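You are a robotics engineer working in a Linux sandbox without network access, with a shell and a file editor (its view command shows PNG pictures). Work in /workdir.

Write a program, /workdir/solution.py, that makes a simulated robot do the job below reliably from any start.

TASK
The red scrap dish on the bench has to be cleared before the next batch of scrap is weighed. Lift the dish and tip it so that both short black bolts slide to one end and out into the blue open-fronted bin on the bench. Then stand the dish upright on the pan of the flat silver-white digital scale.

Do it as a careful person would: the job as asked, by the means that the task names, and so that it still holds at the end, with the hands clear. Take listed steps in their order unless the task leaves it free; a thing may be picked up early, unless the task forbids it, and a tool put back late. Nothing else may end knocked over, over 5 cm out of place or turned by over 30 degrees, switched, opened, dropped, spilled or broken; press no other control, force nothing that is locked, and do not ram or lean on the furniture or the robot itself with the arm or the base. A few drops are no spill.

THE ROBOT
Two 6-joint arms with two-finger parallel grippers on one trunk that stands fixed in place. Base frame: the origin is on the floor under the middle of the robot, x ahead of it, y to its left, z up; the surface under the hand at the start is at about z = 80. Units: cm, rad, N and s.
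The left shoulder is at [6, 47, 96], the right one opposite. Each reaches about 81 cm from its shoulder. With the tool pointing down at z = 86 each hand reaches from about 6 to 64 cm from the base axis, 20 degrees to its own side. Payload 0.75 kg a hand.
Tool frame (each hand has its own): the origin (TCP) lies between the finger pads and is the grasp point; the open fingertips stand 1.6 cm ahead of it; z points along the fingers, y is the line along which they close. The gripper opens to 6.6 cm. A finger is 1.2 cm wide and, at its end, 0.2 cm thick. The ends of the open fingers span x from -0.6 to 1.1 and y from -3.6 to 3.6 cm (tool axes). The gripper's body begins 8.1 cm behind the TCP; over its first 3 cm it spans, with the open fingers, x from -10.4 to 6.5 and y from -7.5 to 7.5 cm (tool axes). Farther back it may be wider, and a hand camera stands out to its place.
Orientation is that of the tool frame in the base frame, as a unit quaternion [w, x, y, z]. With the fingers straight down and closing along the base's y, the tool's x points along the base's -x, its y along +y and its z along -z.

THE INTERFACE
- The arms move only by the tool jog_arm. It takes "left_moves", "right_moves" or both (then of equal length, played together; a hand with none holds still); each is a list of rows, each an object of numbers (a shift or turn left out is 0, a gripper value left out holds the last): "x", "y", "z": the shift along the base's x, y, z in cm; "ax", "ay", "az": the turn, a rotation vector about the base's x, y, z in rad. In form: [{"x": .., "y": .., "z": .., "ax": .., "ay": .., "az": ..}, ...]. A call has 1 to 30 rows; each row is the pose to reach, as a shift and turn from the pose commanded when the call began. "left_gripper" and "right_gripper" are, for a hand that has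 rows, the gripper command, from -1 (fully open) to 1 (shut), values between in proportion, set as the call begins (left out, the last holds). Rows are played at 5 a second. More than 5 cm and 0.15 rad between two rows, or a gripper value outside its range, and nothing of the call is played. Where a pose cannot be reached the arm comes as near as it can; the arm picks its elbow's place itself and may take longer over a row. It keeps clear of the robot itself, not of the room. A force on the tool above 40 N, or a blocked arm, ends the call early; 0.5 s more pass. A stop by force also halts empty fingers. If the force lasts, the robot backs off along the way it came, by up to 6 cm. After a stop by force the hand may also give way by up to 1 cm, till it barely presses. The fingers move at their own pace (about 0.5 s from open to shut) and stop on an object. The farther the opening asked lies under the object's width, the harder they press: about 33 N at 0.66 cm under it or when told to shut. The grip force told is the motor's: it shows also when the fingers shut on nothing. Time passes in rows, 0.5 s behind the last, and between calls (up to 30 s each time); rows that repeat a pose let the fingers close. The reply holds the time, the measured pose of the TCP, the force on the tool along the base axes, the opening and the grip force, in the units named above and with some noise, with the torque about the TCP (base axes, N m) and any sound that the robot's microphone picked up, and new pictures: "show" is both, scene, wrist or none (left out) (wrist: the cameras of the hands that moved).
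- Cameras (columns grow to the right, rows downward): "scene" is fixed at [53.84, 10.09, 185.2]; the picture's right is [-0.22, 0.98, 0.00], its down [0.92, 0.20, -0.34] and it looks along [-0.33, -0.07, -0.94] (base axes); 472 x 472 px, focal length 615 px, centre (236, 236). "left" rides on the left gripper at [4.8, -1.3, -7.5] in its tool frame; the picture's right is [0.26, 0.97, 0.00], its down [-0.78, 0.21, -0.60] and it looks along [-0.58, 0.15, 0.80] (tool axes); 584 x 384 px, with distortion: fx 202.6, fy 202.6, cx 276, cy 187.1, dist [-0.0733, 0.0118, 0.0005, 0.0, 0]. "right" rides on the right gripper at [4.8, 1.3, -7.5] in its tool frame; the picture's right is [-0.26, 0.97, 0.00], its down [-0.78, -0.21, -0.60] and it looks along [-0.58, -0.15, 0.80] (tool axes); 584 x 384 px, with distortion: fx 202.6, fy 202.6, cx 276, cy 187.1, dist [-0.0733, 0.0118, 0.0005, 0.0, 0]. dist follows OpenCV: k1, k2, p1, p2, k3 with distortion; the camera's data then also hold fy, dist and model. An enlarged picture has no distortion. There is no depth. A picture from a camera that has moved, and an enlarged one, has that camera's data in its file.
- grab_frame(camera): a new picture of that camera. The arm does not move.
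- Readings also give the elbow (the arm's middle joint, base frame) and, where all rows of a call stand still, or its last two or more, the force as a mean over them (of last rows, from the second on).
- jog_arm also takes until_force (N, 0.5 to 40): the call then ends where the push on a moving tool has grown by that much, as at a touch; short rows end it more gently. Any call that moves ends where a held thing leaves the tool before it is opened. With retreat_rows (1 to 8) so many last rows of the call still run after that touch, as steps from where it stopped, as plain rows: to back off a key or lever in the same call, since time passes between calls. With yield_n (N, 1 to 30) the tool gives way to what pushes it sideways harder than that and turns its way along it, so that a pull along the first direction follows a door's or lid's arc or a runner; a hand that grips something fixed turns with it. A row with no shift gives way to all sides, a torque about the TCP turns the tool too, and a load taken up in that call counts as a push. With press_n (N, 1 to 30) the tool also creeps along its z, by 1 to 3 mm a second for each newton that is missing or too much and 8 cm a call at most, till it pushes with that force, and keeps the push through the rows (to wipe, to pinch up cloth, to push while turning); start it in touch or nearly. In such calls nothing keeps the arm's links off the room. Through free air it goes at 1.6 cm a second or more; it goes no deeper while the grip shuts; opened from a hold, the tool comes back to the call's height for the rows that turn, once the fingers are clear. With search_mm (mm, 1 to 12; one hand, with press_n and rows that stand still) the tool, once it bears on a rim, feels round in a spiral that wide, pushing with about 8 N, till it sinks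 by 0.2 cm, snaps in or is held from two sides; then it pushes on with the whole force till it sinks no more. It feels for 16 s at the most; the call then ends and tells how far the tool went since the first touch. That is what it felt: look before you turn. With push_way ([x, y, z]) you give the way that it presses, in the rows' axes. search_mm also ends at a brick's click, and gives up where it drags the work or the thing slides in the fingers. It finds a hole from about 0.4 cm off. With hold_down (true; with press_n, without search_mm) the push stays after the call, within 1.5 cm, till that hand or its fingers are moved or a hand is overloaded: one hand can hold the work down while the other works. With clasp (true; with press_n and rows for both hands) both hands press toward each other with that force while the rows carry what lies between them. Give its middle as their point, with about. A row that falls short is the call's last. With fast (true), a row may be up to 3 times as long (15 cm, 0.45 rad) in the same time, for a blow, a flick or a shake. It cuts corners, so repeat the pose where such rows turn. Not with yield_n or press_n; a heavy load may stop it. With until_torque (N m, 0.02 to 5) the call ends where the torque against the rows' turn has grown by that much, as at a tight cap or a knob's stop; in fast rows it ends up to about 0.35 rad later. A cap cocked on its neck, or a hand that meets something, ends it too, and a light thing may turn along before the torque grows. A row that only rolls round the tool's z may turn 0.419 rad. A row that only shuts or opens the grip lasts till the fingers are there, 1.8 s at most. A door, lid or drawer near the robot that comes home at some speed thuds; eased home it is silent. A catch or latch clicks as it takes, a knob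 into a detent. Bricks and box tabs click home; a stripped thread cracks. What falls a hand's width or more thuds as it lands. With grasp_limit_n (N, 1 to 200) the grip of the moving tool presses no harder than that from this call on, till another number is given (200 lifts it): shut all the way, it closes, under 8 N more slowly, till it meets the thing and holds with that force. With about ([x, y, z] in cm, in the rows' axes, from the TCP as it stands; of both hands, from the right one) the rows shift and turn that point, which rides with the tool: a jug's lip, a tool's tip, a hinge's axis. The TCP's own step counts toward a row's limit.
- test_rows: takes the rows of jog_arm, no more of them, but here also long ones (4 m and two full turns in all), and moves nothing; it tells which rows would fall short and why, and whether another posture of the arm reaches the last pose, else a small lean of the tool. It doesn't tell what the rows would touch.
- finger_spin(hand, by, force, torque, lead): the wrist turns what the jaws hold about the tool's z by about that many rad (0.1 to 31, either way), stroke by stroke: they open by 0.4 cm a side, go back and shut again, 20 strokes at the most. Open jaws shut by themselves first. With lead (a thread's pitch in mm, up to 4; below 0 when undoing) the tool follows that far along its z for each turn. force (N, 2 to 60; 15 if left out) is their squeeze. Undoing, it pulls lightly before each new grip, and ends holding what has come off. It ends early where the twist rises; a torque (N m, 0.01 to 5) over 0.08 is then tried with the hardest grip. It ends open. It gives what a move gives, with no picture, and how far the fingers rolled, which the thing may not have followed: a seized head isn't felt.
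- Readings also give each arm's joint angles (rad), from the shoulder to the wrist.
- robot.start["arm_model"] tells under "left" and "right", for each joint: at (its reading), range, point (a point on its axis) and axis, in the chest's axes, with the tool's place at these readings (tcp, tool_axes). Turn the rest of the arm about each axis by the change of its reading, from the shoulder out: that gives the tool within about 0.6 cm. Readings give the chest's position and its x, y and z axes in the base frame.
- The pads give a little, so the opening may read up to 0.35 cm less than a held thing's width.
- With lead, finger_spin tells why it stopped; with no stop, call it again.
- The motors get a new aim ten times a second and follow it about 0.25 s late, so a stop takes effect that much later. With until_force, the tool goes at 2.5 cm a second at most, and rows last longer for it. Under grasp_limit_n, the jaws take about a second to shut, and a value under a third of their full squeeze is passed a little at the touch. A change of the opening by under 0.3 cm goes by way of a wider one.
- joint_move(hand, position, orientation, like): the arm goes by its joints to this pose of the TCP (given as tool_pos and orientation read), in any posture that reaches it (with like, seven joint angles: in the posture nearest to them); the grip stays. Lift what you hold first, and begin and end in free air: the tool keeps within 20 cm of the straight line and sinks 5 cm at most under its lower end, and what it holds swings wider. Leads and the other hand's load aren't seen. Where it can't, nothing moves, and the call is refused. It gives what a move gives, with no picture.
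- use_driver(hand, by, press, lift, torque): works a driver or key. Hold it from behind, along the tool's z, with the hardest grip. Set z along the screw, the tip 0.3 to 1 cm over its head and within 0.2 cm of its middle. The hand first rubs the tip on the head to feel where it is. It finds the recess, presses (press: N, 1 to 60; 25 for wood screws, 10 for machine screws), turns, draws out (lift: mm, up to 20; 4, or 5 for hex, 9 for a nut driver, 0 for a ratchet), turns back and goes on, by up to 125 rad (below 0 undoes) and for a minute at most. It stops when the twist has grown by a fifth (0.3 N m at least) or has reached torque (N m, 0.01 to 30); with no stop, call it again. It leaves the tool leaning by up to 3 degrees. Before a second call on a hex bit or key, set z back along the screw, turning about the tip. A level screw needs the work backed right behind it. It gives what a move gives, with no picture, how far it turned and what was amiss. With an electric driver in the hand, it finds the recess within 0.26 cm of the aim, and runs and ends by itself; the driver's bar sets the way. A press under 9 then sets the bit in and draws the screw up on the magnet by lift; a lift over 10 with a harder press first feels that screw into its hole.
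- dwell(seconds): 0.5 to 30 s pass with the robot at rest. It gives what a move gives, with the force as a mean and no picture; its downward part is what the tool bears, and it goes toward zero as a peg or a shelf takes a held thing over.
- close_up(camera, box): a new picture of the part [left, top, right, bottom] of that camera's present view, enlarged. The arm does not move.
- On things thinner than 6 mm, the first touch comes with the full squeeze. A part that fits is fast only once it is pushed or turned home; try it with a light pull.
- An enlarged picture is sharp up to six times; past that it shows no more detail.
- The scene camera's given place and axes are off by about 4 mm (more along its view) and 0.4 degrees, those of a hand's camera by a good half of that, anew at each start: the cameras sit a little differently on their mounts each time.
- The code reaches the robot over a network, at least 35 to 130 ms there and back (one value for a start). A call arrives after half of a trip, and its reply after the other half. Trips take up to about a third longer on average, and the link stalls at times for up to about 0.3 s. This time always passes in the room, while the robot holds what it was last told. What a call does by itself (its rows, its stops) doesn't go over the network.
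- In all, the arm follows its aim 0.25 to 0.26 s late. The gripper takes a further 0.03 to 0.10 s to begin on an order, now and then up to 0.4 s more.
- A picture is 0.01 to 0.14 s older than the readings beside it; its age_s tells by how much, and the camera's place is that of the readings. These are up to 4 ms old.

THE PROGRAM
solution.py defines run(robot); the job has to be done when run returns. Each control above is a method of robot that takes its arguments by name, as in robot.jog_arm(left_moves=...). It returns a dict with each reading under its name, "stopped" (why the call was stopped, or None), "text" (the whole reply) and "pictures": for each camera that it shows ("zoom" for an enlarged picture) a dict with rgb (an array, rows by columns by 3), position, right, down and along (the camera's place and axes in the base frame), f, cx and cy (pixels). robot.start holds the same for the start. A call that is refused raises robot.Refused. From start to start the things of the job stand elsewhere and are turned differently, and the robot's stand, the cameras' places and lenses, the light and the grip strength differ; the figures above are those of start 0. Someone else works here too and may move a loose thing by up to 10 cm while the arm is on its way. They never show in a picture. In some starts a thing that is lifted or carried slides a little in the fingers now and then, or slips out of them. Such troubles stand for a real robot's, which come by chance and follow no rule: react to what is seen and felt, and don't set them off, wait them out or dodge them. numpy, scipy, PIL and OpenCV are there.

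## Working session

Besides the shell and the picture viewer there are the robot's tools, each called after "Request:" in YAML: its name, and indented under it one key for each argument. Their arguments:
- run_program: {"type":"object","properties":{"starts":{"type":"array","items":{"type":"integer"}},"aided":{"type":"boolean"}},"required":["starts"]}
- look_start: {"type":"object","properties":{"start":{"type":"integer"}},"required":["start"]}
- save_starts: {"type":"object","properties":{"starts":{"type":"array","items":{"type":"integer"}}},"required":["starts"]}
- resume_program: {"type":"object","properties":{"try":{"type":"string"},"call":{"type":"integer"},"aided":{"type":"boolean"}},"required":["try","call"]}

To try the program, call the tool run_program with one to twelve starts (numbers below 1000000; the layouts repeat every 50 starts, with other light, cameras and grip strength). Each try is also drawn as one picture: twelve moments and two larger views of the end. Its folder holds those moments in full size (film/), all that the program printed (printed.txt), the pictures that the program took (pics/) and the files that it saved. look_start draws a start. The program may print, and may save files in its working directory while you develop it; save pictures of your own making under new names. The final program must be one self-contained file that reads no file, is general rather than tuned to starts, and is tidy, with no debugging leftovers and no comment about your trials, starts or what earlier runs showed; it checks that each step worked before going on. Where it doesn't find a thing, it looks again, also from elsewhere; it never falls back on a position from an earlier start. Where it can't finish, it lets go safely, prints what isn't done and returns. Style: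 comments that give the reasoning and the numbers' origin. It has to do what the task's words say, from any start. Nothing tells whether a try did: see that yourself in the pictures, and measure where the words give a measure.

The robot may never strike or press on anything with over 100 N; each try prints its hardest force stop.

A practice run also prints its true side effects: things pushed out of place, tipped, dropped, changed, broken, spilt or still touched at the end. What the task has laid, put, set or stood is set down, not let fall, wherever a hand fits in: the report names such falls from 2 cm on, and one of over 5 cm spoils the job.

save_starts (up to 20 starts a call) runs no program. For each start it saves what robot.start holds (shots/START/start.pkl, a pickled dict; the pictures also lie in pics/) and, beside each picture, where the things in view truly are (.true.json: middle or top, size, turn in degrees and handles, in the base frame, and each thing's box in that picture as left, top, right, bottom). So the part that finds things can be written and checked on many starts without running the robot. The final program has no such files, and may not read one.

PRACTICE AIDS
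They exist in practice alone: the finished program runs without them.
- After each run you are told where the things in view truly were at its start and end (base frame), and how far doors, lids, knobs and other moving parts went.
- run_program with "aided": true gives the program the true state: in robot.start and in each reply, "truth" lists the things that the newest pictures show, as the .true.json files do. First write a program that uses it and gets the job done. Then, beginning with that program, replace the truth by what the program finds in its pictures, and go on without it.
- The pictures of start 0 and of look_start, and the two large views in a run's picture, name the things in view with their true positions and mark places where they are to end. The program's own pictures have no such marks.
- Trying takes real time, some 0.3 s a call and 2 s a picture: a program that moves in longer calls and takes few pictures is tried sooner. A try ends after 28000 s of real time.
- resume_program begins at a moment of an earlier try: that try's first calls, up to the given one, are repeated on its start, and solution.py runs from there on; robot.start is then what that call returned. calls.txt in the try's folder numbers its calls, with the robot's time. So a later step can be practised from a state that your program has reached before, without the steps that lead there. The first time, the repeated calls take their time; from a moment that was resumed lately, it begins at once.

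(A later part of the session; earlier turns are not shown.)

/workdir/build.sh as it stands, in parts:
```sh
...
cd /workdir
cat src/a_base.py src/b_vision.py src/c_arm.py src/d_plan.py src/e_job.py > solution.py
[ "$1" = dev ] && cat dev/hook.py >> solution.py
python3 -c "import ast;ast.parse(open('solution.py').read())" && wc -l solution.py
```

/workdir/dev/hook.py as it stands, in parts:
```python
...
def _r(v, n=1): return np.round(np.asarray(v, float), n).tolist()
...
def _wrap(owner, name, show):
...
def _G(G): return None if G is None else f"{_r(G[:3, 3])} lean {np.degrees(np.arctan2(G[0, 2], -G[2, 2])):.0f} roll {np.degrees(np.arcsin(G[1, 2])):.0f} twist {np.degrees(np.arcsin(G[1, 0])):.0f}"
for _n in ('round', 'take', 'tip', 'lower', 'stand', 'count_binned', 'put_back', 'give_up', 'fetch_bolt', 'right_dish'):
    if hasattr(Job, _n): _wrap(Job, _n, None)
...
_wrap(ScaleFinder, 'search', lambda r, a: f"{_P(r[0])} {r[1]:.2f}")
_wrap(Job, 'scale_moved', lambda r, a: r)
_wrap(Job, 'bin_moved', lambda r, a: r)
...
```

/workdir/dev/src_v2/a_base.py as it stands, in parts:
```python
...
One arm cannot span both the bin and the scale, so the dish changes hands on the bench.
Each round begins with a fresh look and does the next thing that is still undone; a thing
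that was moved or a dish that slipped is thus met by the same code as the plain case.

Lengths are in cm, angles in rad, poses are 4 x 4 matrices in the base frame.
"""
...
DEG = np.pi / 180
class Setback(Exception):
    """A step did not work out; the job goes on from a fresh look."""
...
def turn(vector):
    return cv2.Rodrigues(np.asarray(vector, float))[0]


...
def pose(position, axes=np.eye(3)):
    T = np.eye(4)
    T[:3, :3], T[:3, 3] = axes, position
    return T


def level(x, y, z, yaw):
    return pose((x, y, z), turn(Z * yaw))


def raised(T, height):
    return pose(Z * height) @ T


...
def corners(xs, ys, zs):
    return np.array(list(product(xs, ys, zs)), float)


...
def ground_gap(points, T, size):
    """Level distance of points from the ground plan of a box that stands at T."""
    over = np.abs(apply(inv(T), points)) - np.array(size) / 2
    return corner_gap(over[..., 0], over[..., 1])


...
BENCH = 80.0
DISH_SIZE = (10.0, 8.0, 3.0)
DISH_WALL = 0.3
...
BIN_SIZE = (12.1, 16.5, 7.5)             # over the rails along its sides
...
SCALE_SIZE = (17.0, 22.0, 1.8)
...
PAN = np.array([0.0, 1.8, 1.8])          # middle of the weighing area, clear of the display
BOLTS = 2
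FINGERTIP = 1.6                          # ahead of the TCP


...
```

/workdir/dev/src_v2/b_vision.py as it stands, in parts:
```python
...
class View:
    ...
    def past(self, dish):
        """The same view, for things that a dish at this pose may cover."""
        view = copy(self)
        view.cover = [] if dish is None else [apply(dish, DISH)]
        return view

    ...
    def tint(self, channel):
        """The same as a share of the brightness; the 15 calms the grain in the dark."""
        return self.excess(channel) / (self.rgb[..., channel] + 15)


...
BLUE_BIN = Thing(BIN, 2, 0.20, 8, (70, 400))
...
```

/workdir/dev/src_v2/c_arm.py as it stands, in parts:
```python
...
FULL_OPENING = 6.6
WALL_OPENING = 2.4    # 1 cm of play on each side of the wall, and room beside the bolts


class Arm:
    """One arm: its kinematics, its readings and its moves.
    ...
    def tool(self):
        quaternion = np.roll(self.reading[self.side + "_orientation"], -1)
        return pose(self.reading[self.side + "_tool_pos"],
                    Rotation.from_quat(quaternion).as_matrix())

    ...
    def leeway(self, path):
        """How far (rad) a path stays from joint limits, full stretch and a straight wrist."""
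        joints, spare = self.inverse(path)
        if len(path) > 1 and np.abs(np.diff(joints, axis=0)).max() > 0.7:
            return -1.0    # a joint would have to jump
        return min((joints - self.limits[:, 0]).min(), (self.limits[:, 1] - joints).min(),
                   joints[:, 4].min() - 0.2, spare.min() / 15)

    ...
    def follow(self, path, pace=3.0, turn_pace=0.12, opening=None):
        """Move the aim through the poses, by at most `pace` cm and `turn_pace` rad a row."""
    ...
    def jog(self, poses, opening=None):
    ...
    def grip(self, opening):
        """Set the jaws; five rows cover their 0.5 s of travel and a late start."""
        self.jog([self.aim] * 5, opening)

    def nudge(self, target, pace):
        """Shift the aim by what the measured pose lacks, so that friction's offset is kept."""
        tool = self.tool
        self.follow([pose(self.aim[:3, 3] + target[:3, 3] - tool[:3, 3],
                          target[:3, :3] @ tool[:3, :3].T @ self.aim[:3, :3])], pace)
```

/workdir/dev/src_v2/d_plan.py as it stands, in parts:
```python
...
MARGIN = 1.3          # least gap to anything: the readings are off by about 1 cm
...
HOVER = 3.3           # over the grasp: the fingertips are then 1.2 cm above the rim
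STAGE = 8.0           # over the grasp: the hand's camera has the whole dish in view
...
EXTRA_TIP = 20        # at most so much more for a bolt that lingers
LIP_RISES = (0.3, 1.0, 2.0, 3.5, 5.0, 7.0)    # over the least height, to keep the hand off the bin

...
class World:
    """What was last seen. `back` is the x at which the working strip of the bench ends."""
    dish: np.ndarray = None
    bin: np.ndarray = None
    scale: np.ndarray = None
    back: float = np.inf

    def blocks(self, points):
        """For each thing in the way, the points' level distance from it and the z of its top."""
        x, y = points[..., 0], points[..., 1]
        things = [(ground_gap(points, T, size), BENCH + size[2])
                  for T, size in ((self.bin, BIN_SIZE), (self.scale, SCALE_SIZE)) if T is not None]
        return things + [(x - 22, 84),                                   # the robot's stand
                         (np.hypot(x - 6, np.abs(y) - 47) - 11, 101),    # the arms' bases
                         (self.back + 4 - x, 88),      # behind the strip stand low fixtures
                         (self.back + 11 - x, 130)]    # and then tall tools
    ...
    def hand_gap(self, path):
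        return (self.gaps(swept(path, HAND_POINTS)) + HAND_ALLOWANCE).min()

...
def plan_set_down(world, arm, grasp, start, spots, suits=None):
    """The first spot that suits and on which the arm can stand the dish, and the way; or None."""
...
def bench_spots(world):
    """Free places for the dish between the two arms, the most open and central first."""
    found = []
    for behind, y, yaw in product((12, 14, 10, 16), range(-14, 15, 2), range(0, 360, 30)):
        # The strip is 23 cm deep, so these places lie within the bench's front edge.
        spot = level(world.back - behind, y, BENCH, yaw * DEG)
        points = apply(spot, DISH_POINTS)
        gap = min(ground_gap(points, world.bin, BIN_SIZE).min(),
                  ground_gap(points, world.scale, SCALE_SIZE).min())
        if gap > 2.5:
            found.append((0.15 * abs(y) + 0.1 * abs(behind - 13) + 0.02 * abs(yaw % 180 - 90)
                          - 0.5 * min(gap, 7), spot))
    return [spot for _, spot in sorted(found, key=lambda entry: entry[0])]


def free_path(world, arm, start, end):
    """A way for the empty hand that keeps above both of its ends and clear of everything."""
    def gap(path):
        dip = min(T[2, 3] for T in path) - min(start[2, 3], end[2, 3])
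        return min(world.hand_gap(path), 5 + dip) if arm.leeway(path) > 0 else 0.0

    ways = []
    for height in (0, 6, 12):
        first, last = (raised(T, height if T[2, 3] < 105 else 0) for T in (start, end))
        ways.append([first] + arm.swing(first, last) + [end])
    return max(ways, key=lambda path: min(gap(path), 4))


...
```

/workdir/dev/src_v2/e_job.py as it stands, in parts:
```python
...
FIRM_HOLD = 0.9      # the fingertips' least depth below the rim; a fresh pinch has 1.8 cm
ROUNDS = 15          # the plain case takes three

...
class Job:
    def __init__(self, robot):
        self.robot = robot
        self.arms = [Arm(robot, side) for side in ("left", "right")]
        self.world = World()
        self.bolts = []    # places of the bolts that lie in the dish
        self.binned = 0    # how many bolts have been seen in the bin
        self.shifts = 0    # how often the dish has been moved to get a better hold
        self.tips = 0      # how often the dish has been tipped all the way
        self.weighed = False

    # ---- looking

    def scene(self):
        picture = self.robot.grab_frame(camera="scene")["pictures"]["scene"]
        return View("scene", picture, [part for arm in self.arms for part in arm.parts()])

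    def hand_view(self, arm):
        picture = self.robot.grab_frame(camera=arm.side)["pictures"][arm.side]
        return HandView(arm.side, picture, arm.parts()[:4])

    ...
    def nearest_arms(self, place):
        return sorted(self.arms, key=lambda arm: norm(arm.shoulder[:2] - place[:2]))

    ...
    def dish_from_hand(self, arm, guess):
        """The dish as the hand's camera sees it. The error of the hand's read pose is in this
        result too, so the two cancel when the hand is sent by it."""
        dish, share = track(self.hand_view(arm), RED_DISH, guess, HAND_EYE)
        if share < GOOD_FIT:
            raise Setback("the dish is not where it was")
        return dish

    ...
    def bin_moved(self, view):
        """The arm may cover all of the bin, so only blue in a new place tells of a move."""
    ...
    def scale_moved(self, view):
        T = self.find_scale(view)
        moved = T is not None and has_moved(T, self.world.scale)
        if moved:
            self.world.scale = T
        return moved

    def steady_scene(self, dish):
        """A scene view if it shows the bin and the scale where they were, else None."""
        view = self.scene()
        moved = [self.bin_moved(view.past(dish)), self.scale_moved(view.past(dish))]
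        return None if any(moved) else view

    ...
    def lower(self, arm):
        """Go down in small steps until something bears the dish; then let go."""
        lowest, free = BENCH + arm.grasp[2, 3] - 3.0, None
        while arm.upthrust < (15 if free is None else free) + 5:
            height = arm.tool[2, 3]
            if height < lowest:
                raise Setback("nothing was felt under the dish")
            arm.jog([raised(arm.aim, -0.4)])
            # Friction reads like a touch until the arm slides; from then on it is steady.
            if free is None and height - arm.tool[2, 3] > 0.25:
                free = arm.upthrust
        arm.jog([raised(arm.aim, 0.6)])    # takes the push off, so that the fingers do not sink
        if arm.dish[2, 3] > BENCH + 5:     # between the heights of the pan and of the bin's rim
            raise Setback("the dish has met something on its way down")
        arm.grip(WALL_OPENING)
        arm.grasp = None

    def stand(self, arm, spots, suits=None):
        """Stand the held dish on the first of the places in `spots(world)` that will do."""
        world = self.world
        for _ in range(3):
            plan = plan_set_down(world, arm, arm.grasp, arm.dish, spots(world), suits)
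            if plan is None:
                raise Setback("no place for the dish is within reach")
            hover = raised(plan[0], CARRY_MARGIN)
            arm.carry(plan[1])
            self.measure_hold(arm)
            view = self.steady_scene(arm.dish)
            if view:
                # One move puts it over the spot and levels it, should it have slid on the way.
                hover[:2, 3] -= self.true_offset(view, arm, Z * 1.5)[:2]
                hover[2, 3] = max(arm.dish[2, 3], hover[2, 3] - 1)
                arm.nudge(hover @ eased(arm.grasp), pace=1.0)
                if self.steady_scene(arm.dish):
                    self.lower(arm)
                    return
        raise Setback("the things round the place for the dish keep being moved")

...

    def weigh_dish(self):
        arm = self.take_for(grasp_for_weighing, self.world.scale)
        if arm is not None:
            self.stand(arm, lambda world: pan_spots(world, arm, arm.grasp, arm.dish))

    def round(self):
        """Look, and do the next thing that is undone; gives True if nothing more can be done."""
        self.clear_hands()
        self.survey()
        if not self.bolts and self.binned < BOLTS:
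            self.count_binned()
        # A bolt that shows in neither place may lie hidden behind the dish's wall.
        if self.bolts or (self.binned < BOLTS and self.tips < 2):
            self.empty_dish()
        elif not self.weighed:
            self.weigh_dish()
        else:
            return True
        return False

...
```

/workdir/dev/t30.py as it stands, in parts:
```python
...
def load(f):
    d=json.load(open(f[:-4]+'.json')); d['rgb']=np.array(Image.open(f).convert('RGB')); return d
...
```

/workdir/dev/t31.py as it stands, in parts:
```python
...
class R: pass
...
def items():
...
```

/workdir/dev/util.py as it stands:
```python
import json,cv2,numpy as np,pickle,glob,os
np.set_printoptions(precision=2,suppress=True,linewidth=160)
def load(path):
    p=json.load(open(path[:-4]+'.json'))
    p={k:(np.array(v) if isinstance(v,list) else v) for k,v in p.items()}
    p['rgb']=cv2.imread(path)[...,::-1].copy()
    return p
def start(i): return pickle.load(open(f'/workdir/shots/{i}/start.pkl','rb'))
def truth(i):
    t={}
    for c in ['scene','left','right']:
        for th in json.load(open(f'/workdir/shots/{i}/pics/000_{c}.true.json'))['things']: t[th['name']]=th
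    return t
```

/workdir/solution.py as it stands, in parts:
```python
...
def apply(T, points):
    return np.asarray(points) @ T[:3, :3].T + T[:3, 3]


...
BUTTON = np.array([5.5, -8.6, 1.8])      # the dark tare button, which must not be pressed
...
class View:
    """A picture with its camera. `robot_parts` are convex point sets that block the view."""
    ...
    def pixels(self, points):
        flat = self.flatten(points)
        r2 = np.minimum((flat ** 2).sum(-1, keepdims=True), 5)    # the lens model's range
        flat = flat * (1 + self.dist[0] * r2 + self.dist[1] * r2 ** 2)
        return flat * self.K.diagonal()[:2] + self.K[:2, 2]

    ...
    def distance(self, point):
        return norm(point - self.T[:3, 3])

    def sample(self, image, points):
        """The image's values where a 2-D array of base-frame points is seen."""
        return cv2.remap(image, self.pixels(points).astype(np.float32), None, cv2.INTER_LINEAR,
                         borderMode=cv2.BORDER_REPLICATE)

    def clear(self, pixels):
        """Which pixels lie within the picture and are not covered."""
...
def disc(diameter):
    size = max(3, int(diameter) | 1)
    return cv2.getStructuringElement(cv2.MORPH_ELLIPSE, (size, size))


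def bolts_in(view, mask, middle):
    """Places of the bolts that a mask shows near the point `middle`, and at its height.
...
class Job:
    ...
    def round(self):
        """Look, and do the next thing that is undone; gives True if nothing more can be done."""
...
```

```bash
cd /workdir
cp dev/solution_037.py solution.py
cat > dev/t47.py <<'EOF'
from t31 import *
def specks(view, middle):
    width = 3.5 * view.K[0, 0] / view.distance(middle)
    surround = cv2.morphologyEx(view.rgb.min(-1), cv2.MORPH_CLOSE, disc(width))
    return view.rgb.max(-1) / (surround+1)
def go(it):
    name,f,parts,T=it
    if T is None: return name,[]
    v=View('scene',load(f),parts); mid=np.array([T[0,3],0,80.8])
    out=[]
    for p in bolts_in(v,specks(v,mid)<0.6,mid):
        q=apply(inv(T),p)
        if -13<p[0]-T[0,3]<14 and abs(p[1])<60 and v.clear(v.pixels(p[None]))[0]: out.append((p[:2].round().tolist(),q[:2].round().tolist()))
    return name,out
if __name__=='__main__':
    for n in ('026','030','045'):
        v=View('scene',load(f'/workdir/runs/037_start34/pics/{n}_scene.png'),[]); mid=np.array([36,0,80.8])
        r=specks(v,mid); P=[p for p in bolts_in(v,r<0.6,mid) if 23<p[0]<50 and abs(p[1])<60]
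        print(n,[(p[:2].round(1).tolist(),round(float(v.sample(r.astype(np.float32),p[None,None])[0,0]),2)) for p in P])
        cv2.imwrite(f'/workdir/dev/s{n}.png',np.hstack([v.rgb[...,::-1],np.dstack([(r<0.6)*255]*3)]).astype(np.uint8))
    I=[i for i in items() if i[0][0]=='r']
    with Pool() as p: Rr=p.map(go,I)
    print(len(Rr))
    for name,o in Rr:
        o=[x for x in o if norm(np.array(x[1])-BUTTON[:2])>1.6]
        if o: print(name,o)
EOF
cd dev && python3 t47.py | cut -c1-260 | head -60
```

```text
026 [([23.7, 22.1], 0.41), ([25.4, 19.5], 0.36), ([31.2, 18.9], 0.59), ([30.8, 14.1], 0.52), ([26.6, 6.6], 0.49), ([32.9, 10.8], 0.53), ([26.0, 2.6], 0.3), ([30.8, 5.8], 0.36), ([30.1, 1.9], 0.26), ([33.7, 2.9], 0.42), ([28.0, -15.3], 0.62), ([27.7, -17.3], 0.
030 [([27.4, 53.1], 0.48), ([30.7, 44.1], 0.24), ([33.6, 35.4], 0.58), ([34.9, 34.2], 0.52), ([36.5, 39.2], 0.26), ([39.0, 39.1], 0.47), ([36.5, 31.7], 0.46), ([37.3, 29.2], 0.79), ([31.6, 22.8], 0.49), ([34.4, 24.7], 0.58), ([33.3, 22.8], 0.5), ([33.8, 2.9], 
045 [([27.3, 23.2], 0.41), ([30.6, 25.5], 0.54), ([26.1, 19.6], 0.44), ([28.2, 16.8], 0.46), ([34.8, 9.2], 0.34), ([39.9, 13.8], 0.35), ([40.6, 12.8], 0.49), ([38.2, 4.9], 0.29), ([43.8, 8.0], 0.57), ([44.6, 6.7], 0.46), ([28.0, -15.3], 0.63), ([27.7, -17.3], 
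76
r3 [([23.0, 13.0], [-35.0, -13.0]), ([27.0, -24.0], [2.0, -9.0]), ([28.0, -22.0], [0.0, -8.0])]
r6 [([27.0, -22.0], [-0.0, -9.0]), ([27.0, -24.0], [2.0, -9.0])]
r8 [([41.0, -13.0], [-9.0, 5.0])]
r9 [([27.0, -20.0], [-2.0, -9.0]), ([26.0, -22.0], [0.0, -10.0])]
r10 [([32.0, -22.0], [-0.0, -9.0]), ([32.0, -23.0], [1.0, -9.0])]
r12 [([27.0, -18.0], [1.0, -9.0])]
r13 [([32.0, -13.0], [-9.0, -4.0]), ([35.0, -13.0], [-9.0, -1.0]), ([39.0, -13.0], [-9.0, 3.0]), ([44.0, -13.0], [-9.0, 8.0])]
r14 [([32.0, -16.0], [-1.0, -9.0]), ([32.0, -18.0], [1.0, -9.0])]
r17 [([23.0, 13.0], [-35.0, -13.0]), ([23.0, -8.0], [-14.0, -13.0]), ([28.0, -21.0], [-1.0, -8.0]), ([27.0, -23.0], [1.0, -9.0])]
r53 [([27.0, -24.0], [2.0, -9.0]), ([28.0, -22.0], [-0.0, -8.0])]
r64 [([33.0, -15.0], [-2.0, -8.0]), ([32.0, -17.0], [0.0, -9.0])]
r65 [([27.0, -29.0], [2.0, -9.0]), ([27.0, -27.0], [-0.0, -9.0])]
r69 [([36.0, -14.0], [-8.0, 0.0]), ([41.0, -14.0], [-8.0, 5.0])]
r57 [([28.0, -19.0], [2.0, -8.0])]
r59 [([27.0, -22.0], [0.0, -9.0]), ([27.0, -20.0], [-2.0, -9.0])]
r62 [([28.0, -17.0], [-0.0, -8.0]), ([27.0, -19.0], [2.0, -9.0])]
r68 [([33.0, -15.0], [-2.0, -8.0]), ([33.0, -17.0], [-0.0, -8.0]), ([33.0, -21.0], [4.0, -8.0])]
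r50 [([26.0, -18.0], [1.0, -10.0]), ([27.0, -16.0], [-1.0, -9.0])]
r58 [([35.0, -13.0], [-9.0, -1.0]), ([42.0, -13.0], [-9.0, 6.0])]
r101 [([27.0, -23.0], [1.0, -9.0])]
r102 [([33.0, -24.0], [2.0, -8.0]), ([33.0, -22.0], [-0.0, -8.0])]
r103 [([27.0, -24.0], [2.0, -9.0]), ([28.0, -22.0], [-0.0, -8.0]), ([28.0, -14.0], [-8.0, -8.0]), ([33.0, -14.0], [-8.0, -3.0]), ([40.0, -14.0], [-8.0, 4.0]), ([42.0, 12.0], [-34.0, 6.0])]
r104 [([32.0, -26.0], [-1.0, -9.0])]
r105 [([27.0, -25.0], [-2.0, -9.0]), ([27.0, -27.0], [-0.0, -9.0])]
r109 [([27.0, -23.0], [1.0, -9.0]), ([27.0, -21.0], [-1.0, -9.0])]
r112 [([27.0, -19.0], [2.0, -9.0])]
r116 [([28.0, -24.0], [2.0, -8.0])]
r117 [([27.0, -24.0], [2.0, -9.0]), ([28.0, -22.0], [0.0, -8.0])]
r118 [([32.0, -16.0], [-1.0, -9.0]), ([32.0, -18.0], [1.0, -9.0])]
r153 [([23.0, -47.0], [25.0, -13.0]), ([23.0, -5.0], [-17.0, -13.0]), ([23.0, 20.0], [-42.0, -13.0])]
r162 [([28.0, -15.0], [-2.0, -8.0]), ([28.0, -17.0], [0.0, -8.0])]
r20 [([27.0, -23.0], [1.0, -9.0])]
r23 [([27.0, -28.0], [1.0, -9.0]), ([28.0, -26.0], [-1.0, -8.0])]
r25 [([24.0, -9.0], [-8.0, -12.0]), ([23.0, 10.0], [-27.0, -13.0]), ([28.0, -19.0], [2.0, -8.0]), ([28.0, -17.0], [-0.0, -8.0]), ([24.0, 28.0], [-45.0, -12.0]), ([24.0, 26.0], [-43.0, -12.0])]
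r26 [([28.0, -22.0], [0.0, -8.0])]
r28 [([27.0, -24.0], [2.0, -9.0]), ([27.0, -22.0], [-0.0, -9.0])]
r29 [([32.0, -17.0], [-0.0, -9.0]), ([32.0, -18.0], [1.0, -9.0])]
r30 [([25.0, -29.0], [7.0, -11.0]), ([26.0, -24.0], [2.0, -10.0]), ([28.0, -14.0], [-8.0, -8.0]), ([36.0, -14.0], [-8.0, 0.0]), ([42.0, -14.0], [-8.0, 6.0])]
r31 [([23.0, -40.0], [18.0, -13.0]), ([23.0, -35.0], [13.0, -13.0]), ([23.0, -31.0], [9.0, -13.0]), ([28.0, -24.0], [2.0, -8.0]), ([28.0, -22.0], [-0.0, -8.0]), ([30.0, -14.0], [-8.0, -6.0]), ([34.0, -14.0], [-8.0, -2.0]), ([38.0, -14.0], [-8.0, 2.0]), ([23.0,
r74 [([32.0, 6.0], [-33.0, -4.0])]
r124 [([27.0, -26.0], [-1.0, -9.0]), ([27.0, -28.0], [1.0, -9.0])]
r172 [([29.0, -38.0], [11.0, -12.0]), ([29.0, -44.0], [17.0, -12.0]), ([33.0, -29.0], [2.0, -8.0]), ([33.0, -27.0], [-0.0, -8.0]), ([28.0, 45.0], [-72.0, -13.0]), ([28.0, 48.0], [-75.0, -13.0])]
r174 [([32.0, 4.0], [-31.0, -4.0])]
```

View /workdir/dev/s026.png

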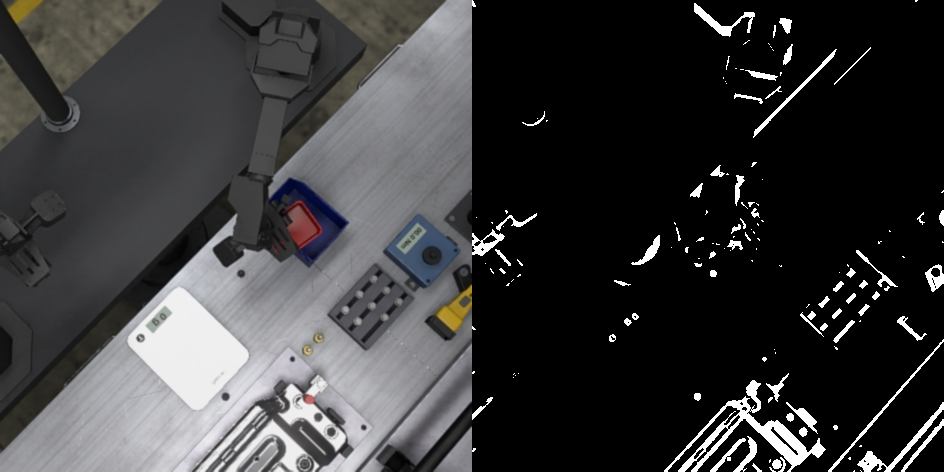

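```bash
cd /workdir && python3 - <<'EOF'
def edit(p, *pairs):
    s=open(p).read()
    for a,b in pairs:
        assert s.count(a)==1,(p,a,s.count(a))
        s=s.replace(a,b)
    open(p,'w').write(s)

edit('src/a_base.py',
("""Each round begins with a fresh look and does the next thing that is still undone; a thing
that was moved or a dish that slipped is thus met by the same code as the plain case.
""","""Each round begins with a fresh look and does the next thing that is still undone; a thing
that was moved or a dish that slipped is thus met by the same code as the plain case.
A bolt that was spilled on the bench is laid back into the dish and tipped out again.
"""),
("BOLTS = 2\n","BOLTS = 2\nBOLT_RADIUS = 0.9                        # of its flange; it is 2.5 cm long\n"))

s=open('src/b_vision.py').read()
s+='''

def specks(view, place, share):
    """Mask of the small things that have less than this share of the bench's brightness.

    The bench round them is judged by its weakest colour, so the dish and the bin are no bench.
    """
    width = 3.5 * view.K[0, 0] / view.distance(place)    # more than a bolt is long
    return view.rgb.max(-1) < share * cv2.morphologyEx(view.rgb.min(-1), cv2.MORPH_CLOSE,
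                                                       disc(width))


def bolts_on_bench(view, place, first_view=None):
    """A bolt has less than half of the bench's brightness. Screws, joints and the scale's
    display are as dark, but a fixed camera has seen them before, if only faintly."""
    mask = specks(view, place, 0.55) & (np.maximum(view.tint(0), view.tint(2)) < BLUE_BIN.tint)
    if first_view:
        mask &= ~specks(first_view, place, 0.8)
    return [bolt for bolt in bolts_in(view, mask, place) if view.clear(view.pixels([bolt]))[0]]
'''
open('src/b_vision.py','w').write(s)

edit('src/c_arm.py',
("WALL_OPENING = 2.4    # 1 cm of play on each side of the wall, and room beside the bolts\n",
 "WALL_OPENING = 2.4    # 1 cm of play on each side of the wall, and room beside the bolts\nBOLT_OPENING = 4.4    # the same play for a bolt, however it lies\n"),
("""                          target[:3, :3] @ tool[:3, :3].T @ self.aim[:3, :3])], pace)
""","""                          target[:3, :3] @ tool[:3, :3].T @ self.aim[:3, :3])], pace)

    def touch_down(self, tool_height):
        \"\"\"Go down in small steps until something bears the hand or what it holds, which
        should happen with the tool about so high over the bench.\"\"\"
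        free = None
        while self.upthrust < (15 if free is None else free) + 5:
            height = self.tool[2, 3]
            if height < BENCH + tool_height - 3:
                raise Setback("nothing was felt under the hand")
            self.jog([raised(self.aim, -0.4)])
            # Friction reads like a touch until the arm slides; from then on it is steady.
            if free is None and height - self.tool[2, 3] > 0.25:
                free = self.upthrust
        self.jog([raised(self.aim, 0.6)])    # takes the push off, so that the fingers do not sink
"""))

edit('src/d_plan.py',
("LIP_RISES = (0.3,", "STRIP = 23.0          # depth of the free strip along the bench's front edge\nBOLT_SEAT = 0.9       # ahead of the TCP: a bolt's middle when the fingertips touch the bench\nLIP_RISES = (0.3,"),
("""    back: float = np.inf
""","""    back: float = np.inf
    strays: tuple = ()    # places of spilled bolts
"""),
("""        # The strip is 23 cm deep, so these places lie within the bench's front edge.
        spot = level(world.back - behind, y, BENCH, yaw * DEG)
""","""        spot = level(world.back - behind, y, BENCH, yaw * DEG)    # all lie within the STRIP
"""),
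("""                  ground_gap(points, world.scale, SCALE_SIZE).min())
""","""                  ground_gap(points, world.scale, SCALE_SIZE).min(),
                  *(ground_gap(bolt, spot, DISH_SIZE) - BOLT_RADIUS for bolt in world.strays))
"""),
("""def free_path(world, arm, start, end):""",'''def plan_fetch(world, arm, bolt):
    """Tool poses that pick a bolt up and that lay it in the middle of the dish, or None."""
    def astride(T, lean):
        return T @ pose(0, turn(Y * (180 - lean) * DEG)) @ pose(-Z * BOLT_SEAT)

    def room(T):
        # The hand's points are those of the narrower opening, so they are shifted both ways.
        wider = [raised(T, 0.5) @ pose(Y * side * (BOLT_OPENING - WALL_OPENING) / 2)
                 for side in (-1, 1)]
        return min(world.hand_gap(wider), MARGIN + 10 * (arm.leeway([T, raised(T, STAGE)]) - 0.1))

    def room_by_dish(T):
        tips = apply(T, corners((-1.5, 1.5), np.linspace(-3.8, 3.8, 5), (0,)))    # at its rim
        return min(room(T), MARGIN + ground_gap(tips, world.dish, DISH_SIZE).min())

    for lean in (0, 15, 30):    # the same for both, so that the bolt is laid as it lay
        pick = max((astride(level(*bolt, yaw * DEG), lean) for yaw in range(0, 360, 15)),
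                   key=room_by_dish)
        lay = max((astride(world.dish @ level(0, 0, DISH_WALL + BOLT_RADIUS, yaw), lean)
                   for yaw in (0, np.pi)), key=room)
        if min(room_by_dish(pick), room(lay)) > MARGIN:
            return pick, lay
    return None


def free_path(world, arm, start, end):'''))

edit('src/e_job.py',
("ROUNDS = 15 ", "FETCHES = 5          # tries at picking spilled bolts up\nROUNDS = 15 "),
("""        self.weighed = False

    # ---- looking
""","""        self.fetches = 0   # how often a hand has gone for a spilled bolt
        self.weighed = False
        self.first_scene = None

    # ---- looking
"""),
("""        return View("scene", picture, [part for arm in self.arms for part in arm.parts()])
""","""        view = View("scene", picture, [part for arm in self.arms for part in arm.parts()])
        self.first_scene = self.first_scene or view
        return view
"""),
("""    def steady_scene(self, dish):
        \"\"\"A scene view if it shows the bin and the scale where they were, else None.\"\"\"
        view = self.scene()
        moved = [self.bin_moved(view.past(dish)), self.scale_moved(view.past(dish))]
""","""    def note_strays(self, view):
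        \"\"\"Bolts that lie on the bench or on the scale; one that is now covered is kept in mind.\"\"\"
        world = self.world
        seen = bolts_on_bench(view, np.r_[world.dish[:2, 3], BENCH + BOLT_RADIUS], self.first_scene)
        seen = [bolt + Z * SCALE_SIZE[2] * (ground_gap(bolt, world.scale, SCALE_SIZE) < 0)
                for bolt in seen if bolt[0] > world.back - STRIP]
        world.strays = (*seen, *(old for old in world.strays
                                 if not view.clear(view.pixels([old]))[0]))

    def steady_scene(self, dish):
        \"\"\"A scene view if it shows the bin and the scale where they were, else None.\"\"\"
        view = self.scene()
        moved = [self.bin_moved(view.past(dish)), self.scale_moved(view.past(dish))]
        self.note_strays(view.past(dish))
"""),
("""        \"\"\"Go down in small steps until something bears the dish; then let go.\"\"\"
        lowest, free = BENCH + arm.grasp[2, 3] - 3.0, None
        while arm.upthrust < (15 if free is None else free) + 5:
            height = arm.tool[2, 3]
            if height < lowest:
                raise Setback("nothing was felt under the dish")
            arm.jog([raised(arm.aim, -0.4)])
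            # Friction reads like a touch until the arm slides; from then on it is steady.
            if free is None and height - arm.tool[2, 3] > 0.25:
                free = arm.upthrust
        arm.jog([raised(arm.aim, 0.6)])    # takes the push off, so that the fingers do not sink
        if arm.dish[2, 3] > BENCH + 5:     # between""","""        \"\"\"Go down until something bears the dish; then let go.\"\"\"
        arm.touch_down(arm.grasp[2, 3])
        if arm.dish[2, 3] > BENCH + 5:    # between"""),
("""        world = self.world
        for _ in range(3):
            plan = plan_set_down(""","""        world = self.world
        self.steady_scene(arm.dish)    # once the dish hangs over its place, it hides that place
        for _ in range(3):
            plan = plan_set_down("""),
("""    def weigh_dish(self):""",'''    def pick_bolt(self, arm, pick):
        """Go down over a spilled bolt by the hand's camera and grip it."""
        arm.follow(free_path(self.world, arm, arm.aim, raised(pick, STAGE)), opening=BOLT_OPENING)
        for height in (HOVER + 1.5, HOVER):
            place = apply(pick, Z * BOLT_SEAT)
            seen = [bolt for bolt in bolts_on_bench(self.hand_view(arm), place)
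                    if norm(bolt - place) < 3]
            if not seen:
                raise Setback("the spilled bolt is not where it was")
            pick = pose(min(seen, key=lambda bolt: norm(bolt - place)) - place) @ pick
            arm.nudge(raised(pick, height), pace=1.5)
        arm.touch_down(FINGERTIP)
        arm.grip(0)
        if arm.opening < 0.4:    # its shank is 0.8 cm thick
            raise Setback("the fingers missed the spilled bolt")

    def lay_bolt(self, arm, lay):
        """Lay the held bolt into the dish; if that has gone, on the bench where it stood."""
        world = self.world
        arm.follow([raised(arm.aim, STAGE)], pace=1.5)
        arm.follow(free_path(world, arm, arm.aim, raised(lay, STAGE)))
        with suppress(Setback):
            dish = self.dish_from_hand(arm, world.dish)
            arm.nudge(raised(pose(dish[:3, 3] - world.dish[:3, 3]) @ lay, HOVER + 1), pace=1.5)
        arm.touch_down(FINGERTIP)
        arm.grip(arm.opening + 1)

    def fetch_stray(self):
        """Bring a spilled bolt back into the dish; gives False if none is within reach."""
        world = self.world
        self.steady_scene(world.dish)
        for bolt in world.strays:
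            # Not beside the tare button, which the open fingers could press.
            if norm(bolt - apply(world.scale, BUTTON)) > 5:
                for arm in self.nearest_arms(bolt):
                    plan = plan_fetch(world, arm, bolt)
                    if plan:
                        self.fetches += 1
                        self.pick_bolt(arm, plan[0])
                        self.lay_bolt(arm, plan[1])
                        self.tips = 0
                        return True
        return False

    def weigh_dish(self):'''),
("""        # A bolt that shows in neither place may lie hidden behind the dish's wall.
""","""        missing = len(self.bolts) + self.binned < BOLTS
        # Two bolts side by side may pass for one, so the dish is tipped before any is sought.
        if missing and (self.fetches or not self.bolts) and self.fetches < FETCHES:
            if self.fetch_stray():
                return False
        # A bolt that shows in no place may lie hidden behind the dish's wall.
"""))
s=open('dev/hook.py').read()
s=s.replace("'fetch_bolt', 'right_dish'","'pick_bolt', 'lay_bolt', 'fetch_stray'")
s=s.replace("_wrap(Job, 'scale_moved'","_wrap(Job, 'note_strays', lambda r, a: _r(a[0].world.strays))\n_wrap(globals(), 'plan_fetch', lambda r, a: r and (_r(r[0][:3, 3]), _r(r[0][:3, 2], 2), _r(r[1][:3, 3])))\n_wrap(globals(), 'bolts_on_bench', lambda r, a: _r(r) if len(a) == 2 else '')\n_wrap(Job, 'scale_moved'")
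open('dev/hook.py','w').write(s)
EOF
./build.sh dev; awk 'length>100' src/*.py
cat > dev/t48.py <<'EOF'
from t31 import *
import time
r=R(); r.start=start(0); arms=[Arm(r,s) for s in ('left','right')]
for dx,dy,dish in ((0,5,(34.3,2,56)),(0,0,(35,0,90)),(10,-10,(45,-6,90)),(5,-5,(38,-6,120))):
    w=World(); w.bin=level(35+dx,24+dy,80,-89*DEG); w.scale=level(36+dx,-22+dy,80,-90*DEG); w.back=47+dx; w.dish=level(*dish[:2],80,dish[2]*DEG)
    t=time.time()
    for x in np.arange(24.5,51,3)+dx:
        row=''
        for y in np.arange(-45,45,2.5)+dy:
            b=np.array([x,y,80.9]); b[2]+=1.8*(ground_gap(b,w.scale,SCALE_SIZE)<0)
            c='.'
            for a in arms:
                if plan_fetch(w,a,b): c=a.side[0]
            if ground_gap(b,w.bin,BIN_SIZE)<0: c='B'
            if ground_gap(b,w.dish,DISH_SIZE)<0: c='D'
            row+=c
        print(x,row)
    print(time.time()-t)
EOF
cd dev && python3 t48.py
```

```text
1601 solution.py
24.5 rrrrrr.......rrrrrrrlll..........lll
27.5 rrrrrrrrrrrrrrrr.rrrrrrll.BBBB.lllll
30.5 rrrrrrrrrrrrrrr.DD.rrrrll.BBBB.lllll
33.5 rrrrrrrrrrrrrrrDDDDDrrrll.BBBBBlllll
36.5 rrrrrrrrrrrrrrr.DDD.rrlll.BBBBBlllll
39.5 rrrrrrrrrrrrrrrr...rrrlll.BBBBBlllll
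42.5 rrrrrrrrrrrrrrrrrrrrrllll.BBBBBlllll
45.5 rrrrr.rrrrrrr.rrrrrrllll........llll
48.5 rrrrrrrrrrrrrrrrrrlllll..........lll
65.84005618095398
24.5 rrrrrr.......rrrrrrrrrl..........lll
27.5 rrrrrrrrrrrrrrrrrrrrrrrrr.BBBB.lllll
30.5 rrrrrrrrrrrrrrrr.....rrrr.BBBB.lllll
33.5 rrrrrrrrrrrrrrrr.DDD.rrrr.BBBBBlllll
36.5 rrrrrrrrrrrrrrrrDDDD.rrrl.BBBBBlllll
39.5 rrrrrrrrrrrrrrrr.....rrrl.BBBBBlllll
42.5 rrrrrrrrrrrrrrrrrrrrrrrll.BBBBBlllll
45.5 rrrrr.rrrrrrr.rrrrrrrrll........llll
48.5 rrrrrrrrrrrrrrrrrrrrlll..........lll
75.36463785171509
34.5 rrrrrr.......rrrrrrrrrrrrrrlllllllll
37.5 rrrrrrrrrrrrrrrrrrrrrrrrr.BBBB.lllll
40.5 rrrrrrrrrrrrrrrrrr.....rr.BBBB.lllll
43.5 rrrrrrrrrrrrrrrrrrDDDD.rr.BBBBBlllll
46.5 rrrrrrrrrrrrrrrrrrDDDD.rr.BBBBBlllll
49.5 rrrrrrrrrrrrrrrrrr.....r..BBBBBlllll
52.5 rrrrrrrrrrrrrrrrrrrrrrrr..BBBBBlllll
55.5 rrrrr.rrrrrrr.rrrrrrrrr.........llll
58.5 rrrrrrrrrrrrrrrrrrrrr.............ll
79.31634140014648
29.5 rrrrrr.......rrrrrrrrrrrrlllllllllll
32.5 rrrrrrrrrrrrrrrrrr.rrrrrr.BBBB.lllll
35.5 rrrrrrrrrrrrrrrr.DDDlrrrr.BBBB.lllll
38.5 rrrrrrrrrrrrrrrrDDDDDrrrr.BBBBBlllll
41.5 rrrrrrrrrrrrrrrr.DD.rrrrr.BBBBBlllll
44.5 rrrrrrrrrrrrrrrrr.rrrrrrl.BBBBBlllll
47.5 rrrrrrrrrrrrrrrrrrrrrrrl..BBBBBlllll
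50.5 rrrrr.rrrrrrr.rrrrrrrrrl........llll
53.5 rrrrrrrrrrrrrrrrrrrrrl...........lll
81.60449242591858
```

Request:
run_program:
  starts: [34,84,103]
  aided: true

```text
start 34: the program ran to its end; ended at 272 s after 236 calls; force stops 0; side effects: none; picture: runs/047_start34/film.png
truly, at the start (base frame, cm): scrap dish middle [35.0, 5.0, 81.5], turned -90.0 degrees; reject bin middle [34.6, 19.0, 83.7], turned -89.0 degrees; short reject bolt middle [35.0, 6.5, 81.6], turned -90.0 degrees; short reject bolt middle [35.0, 3.5, 81.6], turned -90.0 degrees; digital scale pan top [37.8, -17.0, 81.8], turned -90.0 degrees; digital scale tare button middle [27.4, -22.5, 81.9], slid to -0.0 (shut 0.0, open 0.2); digital scale middle [36.0, -17.0, 80.9], turned -90.0 degrees; flange bolt middle [54.5, 11.5, 82.6], turned -44.0 degrees; flange bolt middle [54.5, 16.0, 82.6], turned -67.0 degrees; flange bolt middle [54.5, 20.5, 82.6], turned -90.0 degrees; left nest clamp middle [60.5, -6.9, 88.2], turned to 0.0 degrees (shut 0.0, open 100.0); alignment pin middle [54.5, 3.5, 82.7], turned -90.0 degrees; flange bolt middle [58.0, 11.5, 82.6], turned 25.0 degrees; alignment pin middle [54.5, 0.0, 82.7], turned -70.0 degrees; flange bolt middle [58.0, 16.0, 82.6], turned 2.0 degrees; flange bolt middle [58.0, 20.5, 82.6], turned -21.0 degrees
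truly, at the end (base frame, cm): scrap dish middle [37.8, -16.6, 83.3], turned 174.0 degrees; reject bin middle [34.6, 19.3, 83.7], turned -88.0 degrees; short reject bolt middle [39.5, 22.9, 81.2], turned -110.0 degrees; short reject bolt middle [41.7, 16.2, 81.2], turned -178.0 degrees; digital scale pan top [37.8, -17.0, 81.8], turned -90.0 degrees; digital scale tare button middle [27.4, -22.5, 81.9], slid to -0.0 (shut 0.0, open 0.2); digital scale middle [36.0, -17.0, 80.9], turned -90.0 degrees
truly, parts that move: digital scale tare button slides from 0 (shut) to 2 (open) mm: -0 at the start, -0 to -0 on the way, -0 at the end; left nest clamp turns from 0 (shut) to 100 (open) degrees: 0 at the start, 0 to 0 on the way, 0 at the end; test bolt turns from 0 (shut) to 790 (open) degrees: 0 at the start, 0 to 0 on the way, 0 at the end; right bench drawer slides from 0 (shut) to 330 (open) mm: 0 at the start, 0 to 0 on the way, 0 at the end
Setback: the bin cannot be reached with this hold.
Setback: the bin cannot be reached with this hold.
Setback: the bin cannot be reached with this hold.
Setback: the right arm stopped: stopped in row 11 (right hand): the held thing left the tool; the commanded pose is now the measured one.
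Setback: the dish has been moved.
Done: both bolts are in the bin and the dish stands on the scale.

start 84: the program ran to its end; ended at 114 s after 102 calls; force stops 0; side effects: none; picture: runs/047_start84/film.png
truly, at the start (base frame, cm): scrap dish middle [35.0, 5.0, 81.5], turned -90.0 degrees; reject bin middle [34.6, 19.0, 83.7], turned -89.0 degrees; short reject bolt middle [35.0, 6.5, 81.6], turned -90.0 degrees; short reject bolt middle [35.0, 3.5, 81.6], turned -90.0 degrees; digital scale pan top [37.8, -17.0, 81.8], turned -90.0 degrees; digital scale tare button middle [27.4, -22.5, 81.9], slid to -0.0 (shut 0.0, open 0.2); digital scale middle [36.0, -17.0, 80.9], turned -90.0 degrees; flange bolt middle [54.5, 16.0, 82.6], turned -67.0 degrees; flange bolt middle [54.5, 20.5, 82.6], turned -90.0 degrees; flange bolt middle [54.5, 11.5, 82.6], turned -44.0 degrees; flange bolt middle [58.0, 16.0, 82.6], turned 2.0 degrees; flange bolt middle [58.0, 20.5, 82.6], turned -21.0 degrees; flange bolt middle [58.0, 11.5, 82.6], turned 25.0 degrees; left nest clamp middle [60.5, -6.9, 88.2], turned to 0.0 degrees (shut 0.0, open 100.0); bolt tray middle [58.0, 16.0, 81.8], turned -90.0 degrees; alignment pin middle [54.5, 3.5, 82.7], turned -90.0 degrees
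truly, at the end (base frame, cm): scrap dish middle [37.8, -17.0, 83.3], turned 174.0 degrees; reject bin middle [34.6, 19.0, 83.7], turned -89.0 degrees; short reject bolt middle [32.6, 23.1, 81.4], turned 96.0 degrees; short reject bolt middle [37.9, 23.2, 81.2], turned 124.0 degrees; digital scale pan top [37.8, -17.0, 81.8], turned -90.0 degrees; digital scale tare button middle [27.4, -22.5, 81.9], slid to -0.0 (shut 0.0, open 0.2); digital scale middle [36.0, -17.0, 80.9], turned -90.0 degrees
truly, parts that move: digital scale tare button slides from 0 (shut) to 2 (open) mm: -0 at the start, -0 to -0 on the way, -0 at the end; left nest clamp turns from 0 (shut) to 100 (open) degrees: 0 at the start, 0 to 0 on the way, 0 at the end; test bolt turns from 0 (shut) to 790 (open) degrees: 0 at the start, 0 to 0 on the way, 0 at the end
Done: both bolts are in the bin and the dish stands on the scale.

start 103: the program ran to its end; ended at 149 s after 112 calls; force stops 0; side effects: none; picture: runs/047_start103/film.png
truly, at the start (base frame, cm): scrap dish middle [35.0, 0.0, 81.5], turned -90.0 degrees; reject bin middle [38.8, 20.0, 83.7], turned 61.0 degrees; short reject bolt middle [35.0, 1.5, 81.6], turned -90.0 degrees; short reject bolt middle [35.0, -1.5, 81.6], turned -90.0 degrees; digital scale pan top [37.8, -22.0, 81.8], turned -90.0 degrees; digital scale tare button middle [27.4, -27.5, 81.9], slid to -0.0 (shut 0.0, open 0.2); digital scale middle [36.0, -22.0, 80.9], turned -90.0 degrees; flange bolt middle [54.5, 11.0, 82.6], turned -67.0 degrees; flange bolt middle [54.5, 15.5, 82.6], turned -90.0 degrees; flange bolt middle [54.5, 6.5, 82.6], turned -44.0 degrees; left nest clamp middle [60.5, -11.9, 88.2], turned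 to 0.0 degrees (shut 0.0, open 100.0); alignment pin middle [54.5, -5.0, 82.7], turned -70.0 degrees; flange bolt middle [58.0, 11.0, 82.6], turned 2.0 degrees; flange bolt middle [58.0, 15.5, 82.6], turned -21.0 degrees; flange bolt middle [58.0, 6.5, 82.6], turned 25.0 degrees; alignment pin middle [54.5, -1.5, 82.7], turned -90.0 degrees
truly, at the end (base frame, cm): scrap dish middle [37.7, -21.8, 83.3], turned -90.0 degrees; reject bin middle [38.7, 19.9, 83.7], turned 61.0 degrees; short reject bolt middle [33.5, 23.0, 81.2], turned 71.0 degrees; short reject bolt middle [40.5, 17.4, 81.4], turned -69.0 degrees; digital scale pan top [37.8, -22.0, 81.8], turned -90.0 degrees; digital scale tare button middle [27.4, -27.5, 81.9], slid to -0.0 (shut 0.0, open 0.2); digital scale middle [36.0, -22.0, 80.9], turned -90.0 degrees
truly, parts that move: digital scale tare button slides from 0 (shut) to 2 (open) mm: -0 at the start, -0 to -0 on the way, -0 at the end; left nest clamp turns from 0 (shut) to 100 (open) degrees: 0 at the start, 0 to 0 on the way, 0 at the end; test bolt turns from 0 (shut) to 790 (open) degrees: 0 at the start, 0 to 0 on the way, 0 at the end; right bench drawer slides from 0 (shut) to 330 (open) mm: 0 at the start, 0 to 0 on the way, 0 at the end
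Done: both bolts are in the bin and the dish stands on the scale.
```

```bash
cd /workdir; ls; wc -l src/*.py; ls runs | tail -8
```

```text
build.sh
dev
pics
runs
shots
solution.py
src
start0
  155 src/a_base.py
  374 src/b_vision.py
  176 src/c_arm.py
  318 src/d_plan.py
  480 src/e_job.py
 1503 total
042_start34
043_start34
044_start34
045_start34
046_start34
047_start103
047_start34
047_start84
```

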